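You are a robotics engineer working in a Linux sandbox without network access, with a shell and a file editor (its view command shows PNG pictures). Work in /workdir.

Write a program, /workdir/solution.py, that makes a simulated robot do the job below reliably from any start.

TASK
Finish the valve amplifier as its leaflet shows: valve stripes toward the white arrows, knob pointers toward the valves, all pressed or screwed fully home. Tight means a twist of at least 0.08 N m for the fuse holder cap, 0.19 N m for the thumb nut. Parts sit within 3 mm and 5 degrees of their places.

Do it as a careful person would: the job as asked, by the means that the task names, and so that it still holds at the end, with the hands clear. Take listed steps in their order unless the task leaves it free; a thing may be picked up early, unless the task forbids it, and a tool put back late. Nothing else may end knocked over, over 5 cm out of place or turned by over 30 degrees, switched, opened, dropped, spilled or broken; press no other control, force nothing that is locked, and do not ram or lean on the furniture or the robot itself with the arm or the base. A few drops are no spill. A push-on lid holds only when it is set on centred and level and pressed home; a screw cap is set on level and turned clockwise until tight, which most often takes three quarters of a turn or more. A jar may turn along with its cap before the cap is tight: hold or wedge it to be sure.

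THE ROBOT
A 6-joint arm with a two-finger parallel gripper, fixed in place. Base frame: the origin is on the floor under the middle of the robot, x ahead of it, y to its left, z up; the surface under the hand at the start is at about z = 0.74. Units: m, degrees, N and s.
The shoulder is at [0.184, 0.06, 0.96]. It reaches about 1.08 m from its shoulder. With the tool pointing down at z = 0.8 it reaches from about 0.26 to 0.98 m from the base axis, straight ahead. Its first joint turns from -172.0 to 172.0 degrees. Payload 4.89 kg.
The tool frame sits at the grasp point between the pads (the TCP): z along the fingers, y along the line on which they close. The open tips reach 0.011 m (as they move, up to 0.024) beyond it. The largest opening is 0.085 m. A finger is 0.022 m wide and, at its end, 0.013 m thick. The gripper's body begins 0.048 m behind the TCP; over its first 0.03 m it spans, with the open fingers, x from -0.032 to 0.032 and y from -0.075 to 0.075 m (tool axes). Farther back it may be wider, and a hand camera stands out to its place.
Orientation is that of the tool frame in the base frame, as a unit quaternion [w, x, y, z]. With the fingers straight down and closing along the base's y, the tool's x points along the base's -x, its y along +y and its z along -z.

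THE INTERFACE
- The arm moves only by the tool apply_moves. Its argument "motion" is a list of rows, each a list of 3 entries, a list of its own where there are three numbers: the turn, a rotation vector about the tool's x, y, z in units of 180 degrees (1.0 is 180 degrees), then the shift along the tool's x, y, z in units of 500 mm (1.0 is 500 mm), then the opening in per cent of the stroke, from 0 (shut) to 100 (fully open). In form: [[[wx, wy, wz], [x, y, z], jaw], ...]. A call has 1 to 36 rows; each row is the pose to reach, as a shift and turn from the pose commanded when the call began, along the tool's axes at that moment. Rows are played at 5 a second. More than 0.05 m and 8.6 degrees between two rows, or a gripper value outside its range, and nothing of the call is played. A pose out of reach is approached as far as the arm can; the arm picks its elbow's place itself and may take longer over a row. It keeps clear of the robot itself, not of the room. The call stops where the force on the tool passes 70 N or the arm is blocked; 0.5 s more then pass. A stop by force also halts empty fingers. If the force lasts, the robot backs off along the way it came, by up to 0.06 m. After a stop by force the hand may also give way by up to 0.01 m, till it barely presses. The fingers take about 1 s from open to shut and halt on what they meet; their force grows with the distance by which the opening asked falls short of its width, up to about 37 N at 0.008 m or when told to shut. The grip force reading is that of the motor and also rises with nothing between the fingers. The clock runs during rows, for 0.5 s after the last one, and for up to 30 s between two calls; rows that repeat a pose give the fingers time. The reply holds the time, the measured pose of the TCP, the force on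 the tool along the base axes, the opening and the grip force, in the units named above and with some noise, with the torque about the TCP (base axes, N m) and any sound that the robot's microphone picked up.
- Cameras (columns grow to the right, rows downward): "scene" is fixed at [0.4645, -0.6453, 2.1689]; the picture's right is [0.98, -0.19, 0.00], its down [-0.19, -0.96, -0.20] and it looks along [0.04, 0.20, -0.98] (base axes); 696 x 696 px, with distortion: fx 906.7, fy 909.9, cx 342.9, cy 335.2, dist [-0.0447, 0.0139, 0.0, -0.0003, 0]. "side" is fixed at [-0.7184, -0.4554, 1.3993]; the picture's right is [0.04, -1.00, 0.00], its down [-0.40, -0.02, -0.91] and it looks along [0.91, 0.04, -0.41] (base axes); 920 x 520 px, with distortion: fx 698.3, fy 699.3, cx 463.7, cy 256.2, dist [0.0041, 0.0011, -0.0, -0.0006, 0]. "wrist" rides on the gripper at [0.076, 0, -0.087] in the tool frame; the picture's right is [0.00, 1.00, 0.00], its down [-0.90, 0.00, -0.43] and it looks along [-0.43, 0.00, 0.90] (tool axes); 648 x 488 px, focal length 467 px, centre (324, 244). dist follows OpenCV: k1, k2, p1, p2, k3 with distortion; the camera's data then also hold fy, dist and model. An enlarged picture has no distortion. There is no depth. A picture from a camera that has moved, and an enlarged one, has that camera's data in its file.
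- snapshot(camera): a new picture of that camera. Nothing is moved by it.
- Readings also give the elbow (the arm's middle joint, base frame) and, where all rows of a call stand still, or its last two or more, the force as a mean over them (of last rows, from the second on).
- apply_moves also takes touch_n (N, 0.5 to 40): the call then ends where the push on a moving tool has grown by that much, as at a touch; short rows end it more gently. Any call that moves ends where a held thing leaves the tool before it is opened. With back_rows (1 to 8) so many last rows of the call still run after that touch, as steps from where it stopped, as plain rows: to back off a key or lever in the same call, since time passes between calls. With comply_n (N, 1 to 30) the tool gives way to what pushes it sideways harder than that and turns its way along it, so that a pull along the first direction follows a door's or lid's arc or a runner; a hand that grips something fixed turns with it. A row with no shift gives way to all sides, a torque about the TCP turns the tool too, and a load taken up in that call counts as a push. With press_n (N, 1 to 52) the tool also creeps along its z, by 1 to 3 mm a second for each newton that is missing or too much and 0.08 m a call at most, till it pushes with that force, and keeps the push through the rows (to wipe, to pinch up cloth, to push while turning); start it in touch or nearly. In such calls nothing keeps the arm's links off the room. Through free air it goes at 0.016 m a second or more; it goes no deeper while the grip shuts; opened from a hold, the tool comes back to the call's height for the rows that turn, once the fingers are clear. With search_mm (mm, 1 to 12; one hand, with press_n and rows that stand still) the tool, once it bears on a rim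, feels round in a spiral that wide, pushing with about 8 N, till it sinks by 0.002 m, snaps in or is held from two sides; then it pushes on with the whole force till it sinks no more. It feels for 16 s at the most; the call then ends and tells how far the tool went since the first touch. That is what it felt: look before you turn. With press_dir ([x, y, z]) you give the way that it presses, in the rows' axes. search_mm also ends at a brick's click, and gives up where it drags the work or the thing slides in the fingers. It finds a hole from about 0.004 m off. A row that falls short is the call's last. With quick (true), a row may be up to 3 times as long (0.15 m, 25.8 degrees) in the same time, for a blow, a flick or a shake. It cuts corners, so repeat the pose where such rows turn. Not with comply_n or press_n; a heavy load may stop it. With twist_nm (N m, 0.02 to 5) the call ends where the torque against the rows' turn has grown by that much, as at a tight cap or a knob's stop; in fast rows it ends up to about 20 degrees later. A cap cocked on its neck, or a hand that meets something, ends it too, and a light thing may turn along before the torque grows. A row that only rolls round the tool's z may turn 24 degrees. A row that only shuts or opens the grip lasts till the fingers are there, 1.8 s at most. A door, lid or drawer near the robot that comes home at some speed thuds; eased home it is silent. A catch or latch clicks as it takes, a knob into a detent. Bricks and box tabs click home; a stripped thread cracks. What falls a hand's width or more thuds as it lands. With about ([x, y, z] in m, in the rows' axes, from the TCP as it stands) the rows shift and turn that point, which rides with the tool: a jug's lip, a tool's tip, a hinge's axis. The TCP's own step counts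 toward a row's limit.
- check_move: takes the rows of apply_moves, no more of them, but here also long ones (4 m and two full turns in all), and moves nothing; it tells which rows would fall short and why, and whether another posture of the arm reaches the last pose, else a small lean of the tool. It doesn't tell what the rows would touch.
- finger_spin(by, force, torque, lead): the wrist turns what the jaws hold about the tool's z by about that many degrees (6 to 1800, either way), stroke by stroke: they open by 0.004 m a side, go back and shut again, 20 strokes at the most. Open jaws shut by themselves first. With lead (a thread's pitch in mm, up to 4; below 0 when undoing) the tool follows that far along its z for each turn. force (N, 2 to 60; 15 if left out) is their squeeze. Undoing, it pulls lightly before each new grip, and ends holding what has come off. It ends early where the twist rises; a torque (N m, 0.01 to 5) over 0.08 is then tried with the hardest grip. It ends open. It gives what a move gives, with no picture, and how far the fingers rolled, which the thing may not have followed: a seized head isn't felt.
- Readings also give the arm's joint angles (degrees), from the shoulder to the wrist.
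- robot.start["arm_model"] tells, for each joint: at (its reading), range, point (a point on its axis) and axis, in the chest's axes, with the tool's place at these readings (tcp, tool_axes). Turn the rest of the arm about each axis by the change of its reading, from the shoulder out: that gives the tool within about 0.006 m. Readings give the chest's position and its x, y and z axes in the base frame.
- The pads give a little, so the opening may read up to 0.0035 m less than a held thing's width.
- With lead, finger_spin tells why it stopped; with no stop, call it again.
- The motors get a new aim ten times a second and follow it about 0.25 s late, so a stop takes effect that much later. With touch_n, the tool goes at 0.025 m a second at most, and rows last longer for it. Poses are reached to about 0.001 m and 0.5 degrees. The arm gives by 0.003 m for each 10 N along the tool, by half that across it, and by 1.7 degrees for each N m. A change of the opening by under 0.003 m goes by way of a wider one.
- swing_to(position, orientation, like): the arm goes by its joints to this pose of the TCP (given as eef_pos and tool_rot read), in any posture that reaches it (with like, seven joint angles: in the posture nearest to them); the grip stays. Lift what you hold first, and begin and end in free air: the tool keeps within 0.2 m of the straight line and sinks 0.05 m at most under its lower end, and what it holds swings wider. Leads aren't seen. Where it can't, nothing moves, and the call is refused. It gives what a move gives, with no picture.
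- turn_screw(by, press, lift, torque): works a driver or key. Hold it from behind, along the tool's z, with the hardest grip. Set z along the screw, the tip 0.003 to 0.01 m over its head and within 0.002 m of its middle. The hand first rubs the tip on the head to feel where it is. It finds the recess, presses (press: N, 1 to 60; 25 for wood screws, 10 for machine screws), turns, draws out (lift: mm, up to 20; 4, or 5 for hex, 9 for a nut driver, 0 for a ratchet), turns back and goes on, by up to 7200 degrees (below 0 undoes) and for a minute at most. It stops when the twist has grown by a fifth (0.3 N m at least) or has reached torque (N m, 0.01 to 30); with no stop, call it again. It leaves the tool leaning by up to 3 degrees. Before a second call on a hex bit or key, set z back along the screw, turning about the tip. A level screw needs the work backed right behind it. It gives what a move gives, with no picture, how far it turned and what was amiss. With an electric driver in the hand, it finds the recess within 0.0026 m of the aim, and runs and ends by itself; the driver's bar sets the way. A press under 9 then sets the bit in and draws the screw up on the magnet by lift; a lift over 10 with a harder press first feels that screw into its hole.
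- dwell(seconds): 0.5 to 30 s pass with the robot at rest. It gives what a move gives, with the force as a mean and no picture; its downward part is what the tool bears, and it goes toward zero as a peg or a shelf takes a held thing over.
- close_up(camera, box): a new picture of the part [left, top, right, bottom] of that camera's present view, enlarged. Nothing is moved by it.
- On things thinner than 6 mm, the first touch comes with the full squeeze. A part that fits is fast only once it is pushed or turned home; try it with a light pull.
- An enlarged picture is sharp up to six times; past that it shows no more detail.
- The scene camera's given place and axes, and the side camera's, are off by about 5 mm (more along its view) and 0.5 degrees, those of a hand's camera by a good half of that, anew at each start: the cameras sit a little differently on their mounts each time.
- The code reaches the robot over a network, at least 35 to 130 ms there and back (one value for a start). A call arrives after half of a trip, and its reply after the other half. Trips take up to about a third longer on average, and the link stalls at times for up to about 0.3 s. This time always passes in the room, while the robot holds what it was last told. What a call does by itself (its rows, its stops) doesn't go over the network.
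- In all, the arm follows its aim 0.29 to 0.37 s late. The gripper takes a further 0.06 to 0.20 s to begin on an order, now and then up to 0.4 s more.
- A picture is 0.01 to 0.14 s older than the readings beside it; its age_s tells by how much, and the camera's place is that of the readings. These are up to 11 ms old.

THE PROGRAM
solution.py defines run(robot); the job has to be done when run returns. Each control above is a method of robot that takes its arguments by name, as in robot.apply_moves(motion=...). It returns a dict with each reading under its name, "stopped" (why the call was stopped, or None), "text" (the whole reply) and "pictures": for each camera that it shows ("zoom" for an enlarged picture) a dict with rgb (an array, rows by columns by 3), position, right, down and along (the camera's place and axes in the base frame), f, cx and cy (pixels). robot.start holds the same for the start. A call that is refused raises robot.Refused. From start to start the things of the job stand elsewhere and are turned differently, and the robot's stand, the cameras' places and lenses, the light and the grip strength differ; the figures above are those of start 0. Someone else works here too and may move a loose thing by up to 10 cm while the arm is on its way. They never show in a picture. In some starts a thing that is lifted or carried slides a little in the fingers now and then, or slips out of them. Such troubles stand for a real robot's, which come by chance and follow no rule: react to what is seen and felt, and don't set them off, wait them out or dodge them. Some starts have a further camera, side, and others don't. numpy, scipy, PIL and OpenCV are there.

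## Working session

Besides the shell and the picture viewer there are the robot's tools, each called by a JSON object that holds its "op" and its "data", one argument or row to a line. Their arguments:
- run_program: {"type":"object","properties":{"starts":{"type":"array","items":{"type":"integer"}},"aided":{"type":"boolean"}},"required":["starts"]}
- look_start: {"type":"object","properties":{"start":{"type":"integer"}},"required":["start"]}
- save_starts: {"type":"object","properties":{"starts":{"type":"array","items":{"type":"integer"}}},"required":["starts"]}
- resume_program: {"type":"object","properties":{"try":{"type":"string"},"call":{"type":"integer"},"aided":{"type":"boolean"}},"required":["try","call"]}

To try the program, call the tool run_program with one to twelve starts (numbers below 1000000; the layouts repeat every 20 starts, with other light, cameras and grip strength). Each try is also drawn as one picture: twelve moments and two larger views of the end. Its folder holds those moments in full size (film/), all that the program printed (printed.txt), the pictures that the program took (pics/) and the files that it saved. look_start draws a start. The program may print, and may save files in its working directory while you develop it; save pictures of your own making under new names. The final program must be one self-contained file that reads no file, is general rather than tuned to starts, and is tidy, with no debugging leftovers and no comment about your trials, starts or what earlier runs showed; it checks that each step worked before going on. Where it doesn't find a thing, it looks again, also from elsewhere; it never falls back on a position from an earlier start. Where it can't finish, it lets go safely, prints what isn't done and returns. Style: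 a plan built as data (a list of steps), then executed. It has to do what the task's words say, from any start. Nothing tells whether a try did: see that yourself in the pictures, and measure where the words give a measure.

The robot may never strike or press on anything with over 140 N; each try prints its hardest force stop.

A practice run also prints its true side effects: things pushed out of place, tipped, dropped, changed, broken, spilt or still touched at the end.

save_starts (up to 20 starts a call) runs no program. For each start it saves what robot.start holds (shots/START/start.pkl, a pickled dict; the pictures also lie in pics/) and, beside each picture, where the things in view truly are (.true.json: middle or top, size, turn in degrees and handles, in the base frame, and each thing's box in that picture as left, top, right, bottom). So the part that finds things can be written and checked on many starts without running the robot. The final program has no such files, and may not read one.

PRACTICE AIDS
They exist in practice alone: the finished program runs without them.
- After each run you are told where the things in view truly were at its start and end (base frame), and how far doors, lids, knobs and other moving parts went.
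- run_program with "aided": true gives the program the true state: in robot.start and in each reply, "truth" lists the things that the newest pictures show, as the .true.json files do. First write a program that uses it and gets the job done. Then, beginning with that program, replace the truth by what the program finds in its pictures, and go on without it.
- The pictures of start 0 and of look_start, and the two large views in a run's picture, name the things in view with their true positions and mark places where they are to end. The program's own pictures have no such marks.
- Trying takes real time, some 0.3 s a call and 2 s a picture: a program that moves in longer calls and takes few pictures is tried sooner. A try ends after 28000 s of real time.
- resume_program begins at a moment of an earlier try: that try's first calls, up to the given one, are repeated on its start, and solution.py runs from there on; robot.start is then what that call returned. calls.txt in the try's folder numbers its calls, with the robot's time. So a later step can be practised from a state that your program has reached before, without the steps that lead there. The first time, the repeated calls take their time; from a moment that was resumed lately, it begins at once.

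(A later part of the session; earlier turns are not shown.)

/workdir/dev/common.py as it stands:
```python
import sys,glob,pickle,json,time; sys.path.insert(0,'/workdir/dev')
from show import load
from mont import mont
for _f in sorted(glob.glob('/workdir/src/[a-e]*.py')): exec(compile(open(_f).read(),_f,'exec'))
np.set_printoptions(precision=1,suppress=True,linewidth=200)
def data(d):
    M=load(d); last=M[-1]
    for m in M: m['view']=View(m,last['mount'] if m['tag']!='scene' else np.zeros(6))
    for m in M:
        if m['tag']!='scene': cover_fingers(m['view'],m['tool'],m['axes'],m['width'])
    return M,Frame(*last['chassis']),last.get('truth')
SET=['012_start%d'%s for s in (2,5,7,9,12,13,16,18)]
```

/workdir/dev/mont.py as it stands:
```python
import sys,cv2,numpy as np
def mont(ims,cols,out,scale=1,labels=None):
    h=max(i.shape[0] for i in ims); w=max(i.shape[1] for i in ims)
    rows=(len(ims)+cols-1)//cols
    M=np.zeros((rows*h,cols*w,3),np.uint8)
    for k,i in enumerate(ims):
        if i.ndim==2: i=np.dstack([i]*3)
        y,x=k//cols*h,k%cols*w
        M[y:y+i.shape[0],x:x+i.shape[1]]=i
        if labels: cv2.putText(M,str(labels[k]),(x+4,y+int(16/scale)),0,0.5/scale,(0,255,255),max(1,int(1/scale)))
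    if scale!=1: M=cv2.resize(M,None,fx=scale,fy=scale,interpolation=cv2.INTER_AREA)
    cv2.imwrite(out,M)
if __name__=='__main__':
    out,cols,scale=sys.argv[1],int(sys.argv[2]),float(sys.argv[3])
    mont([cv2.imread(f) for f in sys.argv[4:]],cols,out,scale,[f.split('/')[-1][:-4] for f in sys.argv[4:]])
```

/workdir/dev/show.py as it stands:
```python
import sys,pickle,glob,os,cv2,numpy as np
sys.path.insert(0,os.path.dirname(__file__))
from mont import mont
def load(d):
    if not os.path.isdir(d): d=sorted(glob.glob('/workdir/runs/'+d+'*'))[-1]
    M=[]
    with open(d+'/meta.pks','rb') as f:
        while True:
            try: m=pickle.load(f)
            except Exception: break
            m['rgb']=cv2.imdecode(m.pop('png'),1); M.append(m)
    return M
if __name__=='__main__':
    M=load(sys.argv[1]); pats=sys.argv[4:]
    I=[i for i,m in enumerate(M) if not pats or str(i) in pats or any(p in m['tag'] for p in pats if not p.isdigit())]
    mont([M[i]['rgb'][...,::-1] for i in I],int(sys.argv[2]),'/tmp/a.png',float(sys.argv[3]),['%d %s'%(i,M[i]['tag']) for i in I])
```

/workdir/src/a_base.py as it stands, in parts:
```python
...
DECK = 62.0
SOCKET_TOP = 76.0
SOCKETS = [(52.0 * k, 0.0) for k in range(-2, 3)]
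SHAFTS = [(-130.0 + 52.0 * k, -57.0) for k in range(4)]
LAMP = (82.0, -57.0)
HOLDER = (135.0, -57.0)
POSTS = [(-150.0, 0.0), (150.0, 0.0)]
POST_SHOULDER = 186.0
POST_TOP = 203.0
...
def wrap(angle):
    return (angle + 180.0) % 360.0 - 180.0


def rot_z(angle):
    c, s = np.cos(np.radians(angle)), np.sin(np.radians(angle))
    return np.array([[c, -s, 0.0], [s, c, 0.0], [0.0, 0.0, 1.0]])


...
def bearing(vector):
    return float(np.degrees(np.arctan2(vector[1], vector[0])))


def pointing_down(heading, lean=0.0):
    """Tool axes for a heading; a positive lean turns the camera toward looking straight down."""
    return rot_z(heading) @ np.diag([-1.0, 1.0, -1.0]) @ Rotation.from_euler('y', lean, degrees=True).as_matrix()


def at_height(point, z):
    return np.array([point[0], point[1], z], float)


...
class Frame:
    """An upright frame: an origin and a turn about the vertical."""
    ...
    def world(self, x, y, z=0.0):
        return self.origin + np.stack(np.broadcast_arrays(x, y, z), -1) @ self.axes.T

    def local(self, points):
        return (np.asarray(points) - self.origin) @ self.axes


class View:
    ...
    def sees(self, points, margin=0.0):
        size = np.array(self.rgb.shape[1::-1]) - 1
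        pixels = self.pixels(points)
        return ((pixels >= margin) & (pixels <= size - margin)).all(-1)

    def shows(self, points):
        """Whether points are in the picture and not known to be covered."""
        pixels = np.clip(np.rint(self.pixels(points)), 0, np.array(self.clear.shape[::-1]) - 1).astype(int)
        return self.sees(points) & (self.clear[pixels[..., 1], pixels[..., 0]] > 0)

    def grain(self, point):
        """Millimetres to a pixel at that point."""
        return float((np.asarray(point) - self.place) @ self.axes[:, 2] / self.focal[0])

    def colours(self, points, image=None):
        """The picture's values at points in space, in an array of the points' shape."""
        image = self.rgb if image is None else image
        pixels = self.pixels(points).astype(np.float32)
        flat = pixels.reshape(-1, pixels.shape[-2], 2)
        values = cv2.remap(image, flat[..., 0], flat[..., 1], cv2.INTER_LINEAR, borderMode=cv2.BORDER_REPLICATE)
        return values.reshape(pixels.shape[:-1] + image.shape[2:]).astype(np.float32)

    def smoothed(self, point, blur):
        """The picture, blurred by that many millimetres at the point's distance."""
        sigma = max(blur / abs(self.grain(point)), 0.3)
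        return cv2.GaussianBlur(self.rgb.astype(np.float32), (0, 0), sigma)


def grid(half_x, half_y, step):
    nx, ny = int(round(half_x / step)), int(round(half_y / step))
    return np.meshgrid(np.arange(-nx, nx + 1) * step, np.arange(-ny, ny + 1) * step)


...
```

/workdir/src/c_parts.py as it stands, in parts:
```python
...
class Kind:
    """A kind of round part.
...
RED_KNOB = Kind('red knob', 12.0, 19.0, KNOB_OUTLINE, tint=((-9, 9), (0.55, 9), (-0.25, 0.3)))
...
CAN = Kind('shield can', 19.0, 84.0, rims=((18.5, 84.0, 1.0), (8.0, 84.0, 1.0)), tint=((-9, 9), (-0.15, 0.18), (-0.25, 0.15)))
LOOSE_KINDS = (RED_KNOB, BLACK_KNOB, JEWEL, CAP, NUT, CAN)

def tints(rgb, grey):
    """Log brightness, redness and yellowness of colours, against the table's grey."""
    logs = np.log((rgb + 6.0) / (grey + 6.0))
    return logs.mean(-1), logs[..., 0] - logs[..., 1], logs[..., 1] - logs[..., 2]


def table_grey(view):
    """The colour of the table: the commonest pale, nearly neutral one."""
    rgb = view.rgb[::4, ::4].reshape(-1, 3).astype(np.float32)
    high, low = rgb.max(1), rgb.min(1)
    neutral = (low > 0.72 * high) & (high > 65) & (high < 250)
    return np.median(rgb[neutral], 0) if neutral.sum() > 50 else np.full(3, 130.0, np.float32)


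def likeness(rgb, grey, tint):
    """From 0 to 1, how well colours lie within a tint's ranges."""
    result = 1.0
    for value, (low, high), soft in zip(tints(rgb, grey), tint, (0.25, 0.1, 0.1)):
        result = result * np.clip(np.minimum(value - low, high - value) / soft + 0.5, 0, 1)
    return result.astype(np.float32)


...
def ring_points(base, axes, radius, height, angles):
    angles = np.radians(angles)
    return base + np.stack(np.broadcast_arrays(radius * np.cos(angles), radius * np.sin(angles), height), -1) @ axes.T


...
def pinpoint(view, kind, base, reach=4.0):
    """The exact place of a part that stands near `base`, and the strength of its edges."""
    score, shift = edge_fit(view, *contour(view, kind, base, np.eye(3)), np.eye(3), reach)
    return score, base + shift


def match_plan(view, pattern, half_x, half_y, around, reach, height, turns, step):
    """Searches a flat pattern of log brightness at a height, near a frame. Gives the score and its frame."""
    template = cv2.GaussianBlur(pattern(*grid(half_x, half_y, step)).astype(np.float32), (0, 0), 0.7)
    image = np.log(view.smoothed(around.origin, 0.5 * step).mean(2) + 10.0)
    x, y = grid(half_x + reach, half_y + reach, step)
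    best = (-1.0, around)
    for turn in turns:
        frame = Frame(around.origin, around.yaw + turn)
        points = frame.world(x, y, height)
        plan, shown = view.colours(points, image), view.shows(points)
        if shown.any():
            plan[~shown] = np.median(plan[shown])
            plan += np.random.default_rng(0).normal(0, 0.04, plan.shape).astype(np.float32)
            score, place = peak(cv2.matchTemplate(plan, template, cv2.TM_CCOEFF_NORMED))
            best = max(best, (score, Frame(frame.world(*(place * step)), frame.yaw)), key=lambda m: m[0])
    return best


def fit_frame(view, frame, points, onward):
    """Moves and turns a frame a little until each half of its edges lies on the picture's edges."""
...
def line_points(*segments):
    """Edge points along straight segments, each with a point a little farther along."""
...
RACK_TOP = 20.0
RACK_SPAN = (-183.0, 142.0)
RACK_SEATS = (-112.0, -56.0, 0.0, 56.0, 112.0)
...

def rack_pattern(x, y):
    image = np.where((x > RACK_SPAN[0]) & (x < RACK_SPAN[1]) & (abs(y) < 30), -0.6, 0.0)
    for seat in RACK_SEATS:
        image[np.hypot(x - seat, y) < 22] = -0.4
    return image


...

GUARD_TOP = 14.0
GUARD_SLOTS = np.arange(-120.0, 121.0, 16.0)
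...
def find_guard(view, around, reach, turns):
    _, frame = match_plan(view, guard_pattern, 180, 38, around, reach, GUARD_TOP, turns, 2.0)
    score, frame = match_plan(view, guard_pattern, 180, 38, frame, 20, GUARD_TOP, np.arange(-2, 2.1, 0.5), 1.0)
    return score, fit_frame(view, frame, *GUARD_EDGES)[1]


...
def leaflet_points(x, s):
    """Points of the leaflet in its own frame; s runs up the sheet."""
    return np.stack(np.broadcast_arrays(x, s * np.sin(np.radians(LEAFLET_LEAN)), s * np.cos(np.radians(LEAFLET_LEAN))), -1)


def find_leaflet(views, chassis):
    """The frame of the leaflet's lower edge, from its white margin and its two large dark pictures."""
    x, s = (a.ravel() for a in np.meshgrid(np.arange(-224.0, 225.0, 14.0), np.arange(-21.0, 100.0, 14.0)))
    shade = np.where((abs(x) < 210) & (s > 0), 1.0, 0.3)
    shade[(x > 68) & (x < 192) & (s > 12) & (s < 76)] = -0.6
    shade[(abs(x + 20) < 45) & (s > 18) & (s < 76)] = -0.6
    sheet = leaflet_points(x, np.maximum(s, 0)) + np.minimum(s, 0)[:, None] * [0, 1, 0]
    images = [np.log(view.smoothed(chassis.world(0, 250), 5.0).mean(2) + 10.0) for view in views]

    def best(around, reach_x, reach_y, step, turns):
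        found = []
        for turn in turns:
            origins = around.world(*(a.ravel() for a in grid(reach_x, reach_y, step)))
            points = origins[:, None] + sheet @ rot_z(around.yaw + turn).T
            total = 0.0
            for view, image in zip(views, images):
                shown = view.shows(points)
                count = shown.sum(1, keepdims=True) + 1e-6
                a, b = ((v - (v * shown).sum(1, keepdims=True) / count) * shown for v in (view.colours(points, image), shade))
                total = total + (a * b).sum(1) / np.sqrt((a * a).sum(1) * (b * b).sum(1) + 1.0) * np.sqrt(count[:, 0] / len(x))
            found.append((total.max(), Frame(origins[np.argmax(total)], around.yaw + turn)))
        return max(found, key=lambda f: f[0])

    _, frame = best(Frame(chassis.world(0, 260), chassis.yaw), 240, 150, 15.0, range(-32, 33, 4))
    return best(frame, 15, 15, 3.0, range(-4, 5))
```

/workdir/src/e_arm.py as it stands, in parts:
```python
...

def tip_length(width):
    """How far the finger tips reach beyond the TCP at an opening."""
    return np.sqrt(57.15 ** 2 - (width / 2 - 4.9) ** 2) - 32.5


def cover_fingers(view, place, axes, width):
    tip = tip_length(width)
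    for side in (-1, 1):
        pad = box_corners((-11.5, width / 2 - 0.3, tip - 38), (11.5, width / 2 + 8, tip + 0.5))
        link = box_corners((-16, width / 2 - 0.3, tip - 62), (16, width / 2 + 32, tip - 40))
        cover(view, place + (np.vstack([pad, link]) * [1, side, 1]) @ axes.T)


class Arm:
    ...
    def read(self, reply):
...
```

View /tmp/a.png

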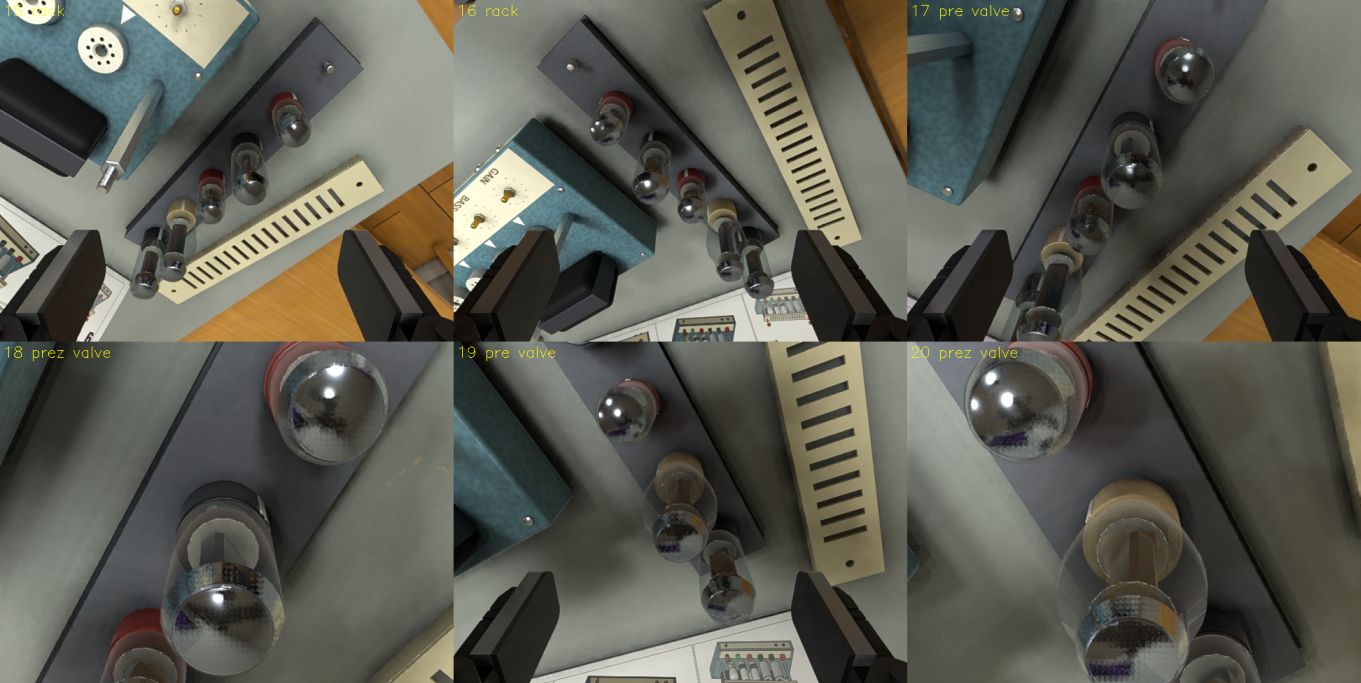

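```bash
cd /workdir; python3 - <<'E'
s=open('src/c_parts.py').read()
s=s.replace('''def match_plan(view, pattern, half_x, half_y, around, reach, height, turns, step):
    """Searches a flat pattern of log brightness at a height, near a frame. Gives the score and its frame."""''','''def match_plan(view, image, pattern, half_x, half_y, around, reach, height, turns, step):
    """Searches a flat pattern at a height, near a frame. Gives the score and the pattern's frame."""''')
s=s.replace("    image = np.log(view.smoothed(around.origin, 0.5 * step).mean(2) + 10.0)\n","    image = cv2.GaussianBlur(image, (0, 0), 0.4 * step / view.grain(around.origin))\n")
a=s.index('def rack_pattern'); b=s.index('GUARD_TOP = ')
s=s[:a]+'''RACK_TINT = ((-1.1, 0.1), (-0.12, 0.12), (-0.25, -0.05))
RACK_EDGES = line_points(*[((RACK_SPAN[0], y, RACK_TOP), (RACK_SPAN[1], y, RACK_TOP)) for y in (-30, 30)],
                         *[((x, -30, RACK_TOP), (x, 30, RACK_TOP)) for x in RACK_SPAN for _ in range(3)])


def rack_pattern(x, y):
    image = np.where((x > RACK_SPAN[0]) & (x < RACK_SPAN[1]) & (abs(y) < 30), 1.0, 0.0)
    for seat in RACK_SEATS:
        image[np.hypot(x - seat, y) < 20] = 0.35
    return image


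def find_rack(view, around):
    """The rack's frame: its origin is under the middle valve, its x points away from the fuse."""
    image = likeness(view.smoothed(around.origin, 1.0), table_grey(view), RACK_TINT)
    score, frame = match_plan(view, image, rack_pattern, 200, 42, around, 200, RACK_TOP, range(-45, 46, 3), 4.0)
    score, frame = match_plan(view, image, rack_pattern, 200, 42, frame, 8, RACK_TOP, np.arange(-2, 2.1, 0.5), 2.0)
    return score, fit_frame(view, frame, *RACK_EDGES)[1]


def valve_kind(views, base):
    """Tells a valve by the colour of its base; None if the seat is empty."""
    samples = []
    for view in views:
        facing = bearing(view.place - base) + np.arange(-50, 51, 10)
        points = np.stack([ring_points(base, np.eye(3), 15.0, z, facing) for z in (5, 9, 13)])
        if view.shows(points).all():
            samples.append([np.median(value) for value in tints(view.colours(points), table_grey(view))])
    if not samples:
        return None
    bright, red, yellow = np.mean(samples, 0)
    return SHORT_VALVE if red > 0.3 else RECTIFIER if yellow > 0.1 and bright > -1.0 else TALL_VALVE if bright < -0.75 else None


def ridge(values, gap):
    """By how much each column stands out from those `gap` to either side, in most rows."""
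    sides = np.maximum(np.roll(values, gap, 1), np.roll(values, -gap, 1))
    return ndimage.gaussian_filter1d(np.median(values - sides, 0), gap / 4, mode='wrap')


def mark_angle(profile, values, gap):
    """The strength and the middle, in degrees, of the light mark that a profile shows."""
    top = int(np.argmax(profile))
    near = np.arange(-gap, gap + 1)
    light = np.median(values[:, (top + near) % 360], 0)
    light = light - np.linspace(light[0], light[-1], len(light))
    weight = np.clip(light / max(light.max(), 1e-6) - 0.25, 0, 0.5) + 1e-9
    return float(profile[top]), top + float(weight @ near / weight.sum())


def stripe(view, kind, base, axes=np.eye(3)):
    """The strength and the direction, in the given axes, of the white stripe on a valve's base."""
    angles = np.arange(360.0)
    points = np.stack([ring_points(base, axes, kind.rims[0][0] + 0.2, z, angles) for z in np.linspace(4, 15, 9)])
    values = np.log(view.colours(points, view.smoothed(base, 0.2)).min(-1) + 15.0)
    facing = abs(wrap(angles - bearing((view.place - base) @ axes))) < 62
    return mark_angle(ridge(values, 11) * (facing & view.shows(points).all(0)), values, 11)


def pointer(view, base, axes=np.eye(3)):
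    """The strength and the direction, in the given axes, of the white line on a knob."""
    points = np.stack([ring_points(base, axes, r, 19.1, np.arange(360.0)) for r in np.linspace(5.5, 9.5, 9)])
    values = np.log(view.colours(points, view.smoothed(base, 0.15)).min(-1) + 15.0)
    return mark_angle(ridge(values, 18), values, 18)


'''+s[b:]
s=s.replace("""    _, frame = match_plan(view, guard_pattern, 180, 38, around, reach, GUARD_TOP, turns, 2.0)
    score, frame = match_plan(view, guard_pattern,""","""    image = np.log(view.rgb.mean(2, dtype=np.float32) + 10.0)
    _, frame = match_plan(view, image, guard_pattern, 180, 38, around, reach, GUARD_TOP, turns, 2.0)
    score, frame = match_plan(view, image, guard_pattern,""")
s=s.replace("LOOSE_KINDS =","""SHORT_VALVE = Kind('short valve', 15.0, 64.0, rims=((15.0, 0.0, 0.45), (15.0, 19.0, 0.45)))
TALL_VALVE = Kind('tall valve', 16.0, 86.0, rims=((16.0, 0.0, 0.45), (16.0, 19.0, 0.45)))
RECTIFIER = Kind('rectifier valve', 21.0, 98.0, rims=((16.5, 0.0, 0.45), (16.5, 19.0, 0.45)))
FUSE = Kind('fuse', 3.0, 32.0, rims=((3.0, 32.0, 1.0),))
LOOSE_KINDS =""")
s=s.replace("np.arange(-21.0, 100.0, 14.0)","np.r_[-18.0, -4.0, np.arange(4.0, 100.0, 13.0)]")
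open('src/c_parts.py','w').write(s)
E
cat > /tmp/v.py <<'E'
exec(open('dev/common.py').read())
for d in SET+['011_start%d'%s for s in (0,1,4)]:
    M,ch,T=data(d); t0=time.time()
    by=lambda *p:[m['view'] for m in M if m['tag'].startswith(p)]
    TV=sorted([t for t in T if t['name'].endswith('valve')],key=lambda t:ch.local(np.array(t['centre'])*1000)[1]); V=[np.array(t['centre'])*1000 for t in TV]
    sc,R=find_rack(by('left')[0],Frame(ch.world(-270,40),ch.yaw+90)); print(d,'rack %.2f'%sc,R.local(np.mean(V,0))[:2],round(R.yaw-bearing(V[-1]-V[0]),1),end=' ')
    for x,t in zip(RACK_SEATS,TV):
        b=R.world(x,0,20); k=valve_kind(by('rack'),b)
        if k is None: print('None',end=' '); continue
        r=[stripe(v,k,b) for v in by('rack')]; print(k.name[:4],' '.join('%.1f/%d'%(s,wrap(a-t['yaw']+90)) for s,a in r),end=' | ')
    print()
    v=by('over knob')[0]; k=0
    for t in T:
        if 'knob' in t['name']:
            b=at_height(np.array(t['centre'])*1000,ch.origin[2])
            if v.shows(b+[0,0,10]) and v.sees(b,30):
                s,p=pinpoint(v,RED_KNOB,b); q,a=pointer(v,p); print('      knob %.2f'%s,(p-b)[:2],'%.2f %.1f'%(q,wrap(a-90-t['yaw'])),end='')
    print()
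E
python3 /tmp/v.py
```

```text
012_start2 rack 0.67 [1.7 0.9] -0.1 shor 0.4/5 -0.0/-158 | tall -0.0/-117 1.0/-3 | shor 0.4/2 0.8/-4 | rect 0.3/0 0.3/-7 | tall 0.7/0 0.7/-4 | 
      knob 0.63 [-0.5  0.8] 1.04 0.2      knob 0.65 [-1.2  0.6] 1.24 0.8      knob 0.71 [-1.1  0.8] 1.13 0.6      knob 0.64 [-0.5 -0.3] 1.05 1.4
012_start5 rack 0.73 [ 0.1 -0.5] -0.1 shor 0.6/6 0.0/-97 | tall 0.1/10 0.9/-2 | shor 0.4/6 1.0/-1 | rect 0.3/1 0.2/0 | tall 0.8/1 0.7/0 | 
      knob 0.62 [ 0.5 -0.5] 1.15 -0.3      knob 0.68 [1.1 0. ] 1.28 -1.0      knob 0.73 [1.  0.1] 1.14 0.1      knob 0.63 [ 1.1 -0.3] 1.17 -0.8
012_start7 rack 0.76 [-1.2 -0. ] 0.1 shor 0.7/0 0.0/-106 | tall 0.0/77 1.0/-1 | shor 0.4/-1 1.0/-1 | rect 0.4/-1 0.3/-2 | tall 0.8/0 0.8/-1 | 
      knob 0.64 [ 1.1 -0.2] 1.15 -0.2      knob 0.71 [ 1.4 -0.2] 1.37 -1.5      knob 0.77 [ 1.3 -0.2] 1.31 0.2      knob 0.69 [ 0.9 -1. ] 1.15 0.5
012_start9 rack 0.75 [ 0.7 -0.1] -0.1 shor 0.5/9 0.0/-18 | tall 0.0/-116 0.9/-4 | shor 0.3/5 0.7/-3 | rect 0.4/0 0.3/-5 | tall 0.7/1 0.7/-2 | 
      knob 0.61 [ 1.4 -0.7] 1.04 0.5      knob 0.68 [1.5 0.2] 0.95 0.6      knob 0.68 [ 1.1 -0.6] 0.99 1.1      knob 0.67 [ 0.9 -0.3] 0.84 0.7
012_start12 rack 0.74 [-0.8 -0.4] 0.2 shor 0.3/-1 -0.0/-155 | tall 0.0/77 0.8/-2 | shor 0.2/-1 0.7/-2 | rect 0.3/0 0.1/-2 | tall 0.6/0 0.5/-1 | 
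      knob 0.59 [1.1 0.3] 0.86 -0.6      knob 0.62 [1.  0.3] 0.92 -2.0      knob 0.64 [ 1.1 -0.2] 0.87 1.3      knob 0.62 [1.3 0.5] 0.70 0.8
012_start13 rack 0.74 [ 0.7 -1.2] 0.0 shor 0.7/1 -0.0/-147 | tall -0.0/-112 1.1/0 | shor 0.5/4 1.1/1 | rect 0.4/1 0.2/3 | tall 0.8/2 0.8/2 | 
      knob 0.65 [0.5 0.7] 1.10 -0.2      knob 0.72 [0.1 0.7] 1.21 -0.7      knob 0.76 [0.  0.7] 1.20 -0.6      knob 0.66 [0.7 0.7] 1.06 -0.2
012_start16 rack 0.70 [ 0.9 -0.2] -0.1 shor 0.5/2 0.0/-98 | tall -0.0/-114 0.7/-1 | shor 0.2/2 0.8/-1 | rect 0.4/0 0.2/0 | tall 0.7/0 0.6/-1 | 
      knob 0.57 [0.4 1.1] 0.97 -0.5      knob 0.71 [0.8 0.4] 1.11 -1.1      knob 0.65 [-0.1  0.5] 1.05 0.1      knob 0.67 [0.3 0.7] 0.90 0.3
012_start18 rack 0.70 [1.1 0.2] -0.0 shor 0.4/4 -0.0/-154 | tall -0.0/-115 1.0/-2 | shor 0.3/2 1.0/-3 | rect 0.4/-1 0.3/-4 | tall 0.8/-1 0.8/-3 | 
      knob 0.62 [0.6 0.6] 1.13 0.6      knob 0.62 [0.6 0.5] 1.17 -1.9      knob 0.71 [0.  0.5] 1.21 -0.2      knob 0.66 [-0.3  0.3] 1.13 1.3
011_start0 rack 0.70 [-3.5  0.3] 0.2 shor 0.0/-151 -0.0/-39 | tall -0.0/-120 0.2/9 | shor -0.0/-117 0.3/7 | rect 0.4/-8 0.1/-124 | tall 0.5/-8 0.6/1 | 
      knob 0.56 [ 0.4 -0.3] 0.78 0.4      knob 0.67 [ 0.5 -0.6] 0.76 -0.2      knob 0.63 [ 2.2 -0.6] 0.52 0.7
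011_start1 rack 0.86 [1.  1.7] -0.8 shor 0.8/2 0.0/-150 | tall -0.0/-120 1.1/-2 | shor 0.7/1 1.1/-1 | rect 0.4/0 0.2/-3 | tall 0.8/0 0.6/-2 | 
      knob 0.65 [-0.2 -0.3] 1.23 -0.5      knob 0.73 [-1.3  1.2] 1.12 0.5      knob 0.79 [-2.1  0.1] 1.19 -0.4      knob 0.67 [-1.4  0.1] 1.06 -1.3
011_start4 rack 0.79 [-0.1  0.7] -0.2 shor 0.5/-1 0.0/-149 | tall 0.0/101 1.0/0 | shor 0.3/0 0.8/0 | rect 0.3/0 0.1/1 | tall 0.8/1 0.7/0 | 
      knob 0.58 [ 0.2 -0.2] 1.01 -1.1      knob 0.66 [-1.  -0.3] 1.02 1.4      knob 0.66 [-0.2 -0.3] 1.01 -0.3      knob 0.66 [-0.2 -0.1] 1.02 -0.4
```

```bash
cd /workdir; cat > src/d_room.py <<'E'


# ---------------------------------------------------------------- room for the hand

def tip_length(width):
    """How far the finger tips reach beyond the TCP at an opening."""
    return np.sqrt(57.15 ** 2 - (width / 2 - 4.9) ** 2) - 32.5


def hand_slabs(width, opening):
    """The hand as boxes: least x, greatest x, half of y, and the underside's height over the TCP."""
    tip = tip_length(width)
    return np.array([(-11, 11, opening / 2 + 13, -tip), (-13, 13, opening / 2 + 22, 24 - tip),
                     (-14, 14, opening / 2 + 31, 36 - tip), (-18, 18, 75, 34), (-30, 30, 32, 52),
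                     (-37, 37, 30, 84), (-55, -30, 22, 84), (30, 100, 17, 85)])


def clearance(columns, tcp, heading, width, opening):
    """The least gap between the hand and upright columns (x, y, radius, top) on its way down to the TCP's place."""
    columns = columns[np.hypot(*(columns[:, :2] - tcp[:2]).T) < 150]
    if not len(columns):
        return 50.0
    x, y = ((columns[:, :2] - tcp[:2]) @ pointing_down(heading)[:2, :2]).T
    low, high, half, under = hand_slabs(width, opening).T[:, :, None]
    dx, dy = np.maximum(low - x, x - high), abs(y) - half
    aside = np.hypot(np.maximum(dx, 0), np.maximum(dy, 0)) + np.minimum(np.maximum(dx, dy), 0) - columns[:, 2]
    return float(np.maximum(aside, tcp[2] + under - columns[:, 3]).min())


def block(frame, left, right, front, back, top):
    """A box as many thin columns."""
    x, y = (a.ravel() for a in np.meshgrid(np.linspace(left, right, int((right - left) / 6) + 2),
                                           np.linspace(front, back, int((back - front) / 6) + 2)))
    points = frame.world(x, y, top)
    return np.c_[points[:, :2], np.zeros(len(x)), points[:, 2]]


def part_columns(kind, base):
    tiers = {SHORT_VALVE: ((15, 58), (10, 64)), TALL_VALVE: ((16, 80), (10, 86)),
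             RECTIFIER: ((21, 66), (17, 78), (14, 98))}.get(kind, ((kind.radius + 0.5, kind.height),))
    return np.array([(base[0], base[1], radius, base[2] + top) for radius, top in tiers])


def chassis_columns(chassis):
    fixtures = ([(*xy, 16, SOCKET_TOP) for xy in SOCKETS] + [(*xy, 6, 76) for xy in SHAFTS + [LAMP]]
                + [(*xy, 6, POST_SHOULDER) for xy in POSTS] + [(*xy, 3, POST_TOP) for xy in POSTS]
                + [(*HOLDER, 10, 81), (-8, 69, 16, 107)] + [(128, y, 6, 62) for y in (-92, -98, -104)])
    x, y, radius, top = np.array(fixtures, float).T
    tops = chassis.world(x, y, top)
    return np.vstack([np.c_[tops[:, :2], radius, tops[:, 2]], block(chassis, -180, 180, -89, 101, DECK),
                      block(chassis, -152, -48, 47, 103, 112), block(chassis, 38, 157, 47, 103, 112)])


def leaflet_columns(leaflet):
    points = leaflet.world(*leaflet_points(*(a.ravel() for a in np.meshgrid(np.arange(-210, 211, 10), np.arange(5, 300, 10)))).T)
    return np.c_[points[:, :2], np.full(len(points), 5.0), points[:, 2]]
E
python3 - <<'E'
s=open('/workdir/src/e_arm.py').read()
a=s.index('def tip_length'); b=s.index('def cover_fingers')
open('/workdir/src/e_arm.py','w').write(s[:a]+s[b:])
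E
cat > /tmp/v.py <<'E'
exec(open('dev/common.py').read())
KIND={'short':SHORT_VALVE,'tall ':TALL_VALVE,'bulbo':RECTIFIER}
GRIP={SHORT_VALVE:(28,28),TALL_VALVE:(50,32),RECTIFIER:(44,42)}
for i in range(20):
    T={}
    for c in ('scene','side','wrist'):
        try:
            for t in json.load(open(f'shots/{i}/pics/000_{c}.true.json'))['things']: T[(t['name'],tuple(t['centre']))]=t
        except FileNotFoundError: pass
    T=list(T.values()); P=lambda t,z:np.r_[np.array(t['centre'][:2])*1000,740+z]
    t=[t for t in T if 'chassis' in t['name']][0]; ch=Frame(P(t,0)-rot_z(t['yaw'])@[0,5.5,0],t['yaw']); back=ch.yaw+90
    fixed=chassis_columns(ch); V=[t for t in T if t['name'].endswith('valve')]; placed=[]; out=[]
    for k,(name,S) in enumerate(zip(('short','short','tall ','tall ','bulbo'),SOCKETS)):
        best=[]
        for t in V:
            if t['name'][:5]!=name: continue
            kind=KIND[name]; tip,w=GRIP[kind]; up=tip+tip_length(w)
            cols=np.vstack([fixed]+placed+[part_columns(KIND[u['name'][:5]],P(u,20)) for u in V if u is not t])
            for th in range(-180,180,5):
                a=clearance(cols,P(t,20+up),t['yaw']+90+th,w,w+10); b=clearance(cols,ch.world(*S,76.5+up),back+th,w,w+8)
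                best.append((min(a,b,8)-0.03*abs(th)-3*(abs(th)>55),th,round(a),round(b),id(t)))
        b=max(best); V=[t for t in V if id(t)!=b[-1]]; placed.append(part_columns(kind,ch.world(*S,76.5))); out.append(b[1:4])
    fixed=np.vstack([fixed]+placed+[part_columns(CAN,ch.world(*S,62)) for S in SOCKETS[:2]])
    L=[t for t in T if any(w in t['name'] for w in('knob','jewel','cap'))]; ko=[]
    for t in L:
        cols=np.vstack([fixed]+[part_columns(CAP if 'cap' in u['name'] else RED_KNOB,P(u,0)) for u in L if u is not t])
        if 'knob' in t['name']: ko.append(([round(clearance(cols,P(t,28),t['yaw']+90+d,24,34)) for d in(-15,15)],round(max(clearance(cols,P(t,28),h,24,34) for h in range(-180,100,10)))))
        else: ko.append(round(max(clearance(cols,P(t,28 if 'jew' in t['name'] else 41),h,22,34) for h in range(-180,100,10))))
    print(i,out,ko)
for S in SHAFTS+[LAMP]: print([round(clearance(fixed,ch.world(*S,65.5+28),back+d,24,31)) for d in (-25,-20,-15,-10,0,10,15,20,25,165,180,195)])
print([(d,round(clearance(fixed,ch.world(*HOLDER,114),back+d,22,31))) for d in range(-180,180,10)])
print([(d,round(clearance(fixed,ch.world(*HOLDER,110),back+d,6,16))) for d in range(-60,70,10)])
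for k,S in enumerate(SOCKETS[:2]): print([(d,round(clearance(np.vstack([chassis_columns(ch)]+placed[2:]+[placed[1-k]]+[part_columns(CAN,ch.world(*SOCKETS[0],62))]*k),ch.world(*S,62+82),back+d,38,46))) for d in range(-100,110,10)])
E
python3 /tmp/v.py
```

```text
0 [(-65, 6, 6), (45, 6, 8), (40, 34, 8), (-50, 10, 10), (65, 13, 8)] [([9, 3], 18), ([10, 10], 28), ([13, 28], 32), ([21, 21], 50), 10, 42]
1 [(-65, 6, 6), (45, 7, 8), (40, 20, 8), (-50, 9, 10), (65, 42, 8)] [([13, 12], 22), ([9, 9], 28), ([2, 3], 10), ([9, 9], 21), 10, 56]
2 [(-65, 6, 6), (45, 6, 8), (40, 57, 8), (-50, 9, 10), (65, 97, 8)] [([7, 9], 19), ([18, 7], 23), ([0, 0], 17), ([13, 14], 25), 14, 27]
3 [(-65, 5, 6), (45, 7, 8), (40, 34, 8), (-50, 9, 10), (65, 58, 8)] [([4, 17], 30), ([0, 18], 26), ([21, 19], 21), ([24, 32], 37), 22, 32]
4 [(-65, 6, 6), (45, 7, 8), (40, 12, 8), (-50, 9, 10), (65, 38, 8)] [([7, 0], 13), ([-10, -13], 14), ([30, 21], 41), ([21, 21], 44), 43, 52]
5 [(-65, 6, 6), (45, 7, 8), (40, 45, 8), (-50, 8, 10), (65, 59, 8)] [([21, 26], 28), ([21, 21], 28), ([-1, 6], 18), ([17, 9], 34), 21, 43]
6 [(-65, 6, 6), (45, 7, 8), (40, 42, 8), (-50, 9, 10), (65, 69, 8)] [([18, 17], 18), ([9, 0], 9), ([-6, -2], 9), ([38, 41], 43), 23, 14]
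7 [(-65, 6, 6), (45, 8, 8), (40, 26, 8), (-50, 9, 10), (65, 36, 8)] [([26, 29], 31), ([21, 28], 33), ([0, 0], 21), ([16, 2], 18), 15, 22]
8 [(-65, 6, 6), (45, 7, 8), (40, 28, 8), (-50, 9, 10), (65, 58, 8)] [([0, 6], 16), ([32, 48], 48), ([15, 4], 44), ([21, 21], 43), 7, 50]
9 [(-65, 6, 6), (45, 7, 8), (40, 20, 8), (-50, 9, 10), (65, 51, 8)] [([9, 9], 28), ([-1, 0], 12), ([4, -1], 4), ([15, 27], 28), 1, 28]
10 [(-65, 6, 6), (45, 7, 8), (40, 12, 8), (-50, 9, 10), (65, 49, 8)] [([-7, -6], 13), ([24, 25], 46), ([8, -12], 6), ([5, 10], 18), 18, 32]
11 [(-65, 5, 6), (45, 6, 8), (40, 33, 8), (-50, 9, 10), (65, 59, 8)] [([11, 16], 43), ([61, 44], 61), ([18, 0], 18), ([21, 38], 42), 35, 56]
12 [(-65, 6, 6), (45, 7, 8), (40, 32, 8), (-50, 10, 10), (65, 17, 8)] [([14, 9], 26), ([21, 9], 32), ([15, 22], 22), ([22, 22], 28), 35, 39]
13 [(-65, 5, 6), (45, 7, 8), (40, 18, 8), (-50, 8, 10), (65, 33, 8)] [([32, 32], 35), ([19, 34], 37), ([0, 1], 20), ([32, 18], 32), 19, 74]
14 [(-65, 6, 6), (45, 7, 8), (40, 14, 8), (-50, 9, 10), (65, 39, 8)] [([0, 9], 28), ([4, 15], 21), ([9, 9], 11), ([10, 10], 37), 35, 40]
15 [(-65, 6, 6), (45, 7, 8), (40, 42, 8), (-50, 9, 10), (65, 59, 8)] [([-2, 8], 18), ([10, 26], 35), ([11, 18], 18), ([13, 21], 30), 25, 46]
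16 [(-65, 6, 6), (45, 6, 8), (40, 28, 8), (-50, 9, 10), (65, 58, 8)] [([18, 3], 18), ([33, 43], 66), ([17, 17], 22), ([21, 10], 30), 2, 38]
17 [(-65, 6, 6), (45, 6, 8), (40, 18, 8), (-50, 9, 10), (65, 40, 8)] [([0, 0], 15), ([26, 16], 32), ([0, 0], 9), ([9, 15], 25), 19, 31]
18 [(-65, 6, 6), (45, 7, 8), (40, 19, 8), (-50, 9, 10), (65, 58, 8)] [([3, 21], 22), ([21, 21], 43), ([-11, 0], 8), ([15, 31], 35), 32, 39]
19 [(-65, 6, 6), (45, 7, 8), (40, 28, 8), (-50, 8, 10), (65, 44, 8)] [([14, 9], 14), ([9, 9], 28), ([0, 0], 18), ([35, 21], 44), 12, 56]
[-7, -7, -7, -7, -7, -7, -7, -7, -7, -7, -7, -15]
[-7, -7, -7, -7, -7, -7, -7, -7, -7, -7, -7, -7]
[-7, -7, -7, -7, -7, -7, -7, -7, -7, -7, -7, -7]
[-7, -7, -7, -7, -7, -7, -7, -7, -7, -7, -7, -7]
[-7, -7, -7, -7, -7, -7, -7, -7, -7, -7, -7, -7]
[(-180, -4), (-170, 5), (-160, 9), (-150, 9), (-140, 9), (-130, 1), (-120, -8), (-110, -19), (-100, -19), (-90, -9), (-80, -11), (-70, -22), (-60, -24), (-50, -19), (-40, -8), (-30, -1), (-20, 1), (-10, 1), (0, -1), (10, 0), (20, 9), (30, 9), (40, 9), (50, 1), (60, -8), (70, -19), (80, -19), (90, -9), (100, -11), (110, -22), (120, -24), (130, -19), (140, -8), (150, -4), (160, -4), (170, -4)]
[(-60, -24), (-50, -19), (-40, -10), (-30, -1), (-20, 1), (-10, 1), (0, -1), (10, 0), (20, 4), (30, 4), (40, 4), (50, 1), (60, -8)]
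[(-100, 10), (-90, 10), (-80, 10), (-70, 9), (-60, 7), (-50, 2), (-40, 0), (-30, -1), (-20, -8), (-10, -13), (0, -21), (10, -13), (20, -8), (30, -1), (40, 0), (50, 2), (60, 7), (70, 10), (80, 10), (90, 10), (100, 10)]
[(-100, 10), (-90, 11), (-80, 10), (-70, 9), (-60, 10), (-50, 7), (-40, 1), (-30, -3), (-20, -10), (-10, -10), (0, -9), (10, -10), (20, -10), (30, -3), (40, 1), (50, 7), (60, 11), (70, 10), (80, 10), (90, 11), (100, 10)]
```

```bash
cd /workdir; cat > /tmp/v.py <<'E'
exec(open('dev/common.py').read())
A=[]
for d in SET:
    M,ch,T=data(d); v=M[0]['view']; x,y=grid(185,45,.2); A.append(v.colours(ch.world(x,-55-y,62)))
A=np.mean(A,0); g=np.log(A[...,0]+10)
cv2.imwrite('/tmp/a.png',A.astype(np.uint8)[...,::-1])
def edges(p,c,n=4):
    d=np.abs(np.gradient(p)); k=[i for i in range(1,len(d)-1) if d[i]==d[max(0,i-8):i+9].max() and d[i]>.3*d.max()]; return [round(float((c[i-4:i+5]*d[i-4:i+5]).sum()/d[i-4:i+5].sum()),2) for i in k if 4<=i<len(d)-4]
Y=-55-y[:,0]; X=x[0]; lin=A[...,0]
print('y',edges(lin[:,(abs(X-55)<4)].mean(1),Y),edges(lin[:,(abs(X+158)<4)].mean(1),Y))
print('x',edges(lin[abs(Y+42)<3].mean(0),X))
for yy in(-32,-30,-27,-24): print(yy,edges(lin[abs(Y-yy)<.3].mean(0),X))
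print(edges(lin[:,abs(X)<.3].mean(1),Y))
E
python3 /tmp/v.py
```

```text
y [-34.95, -87.14, -91.66, -96.49] [-34.93, -87.17, -91.78]
x [-170.16, 170.03]
-32 [-108.72, -99.36, -56.75, -47.32, -4.66, 4.73, 47.33, 56.63, 99.22, 108.66, 178.49]
-30 [-107.89, -100.18, -55.88, -48.18, -3.91, 3.86, 48.13, 55.87, 100.1, 107.93, 178.48]
-27 [-170.5, -167.93, -106.64, -101.42, -54.64, -49.35, -2.63, 2.61, 49.37, 54.71, 101.38, 106.58, 167.89, 170.49, 178.48]
-24 [-105.42, -102.72, -53.4, -50.63, -1.33, 1.46, 50.66, 53.44, 102.57, 105.29, 178.45]
[-15.99, -21.3, -33.08, -34.96, -87.1, -91.75, -95.28]
```

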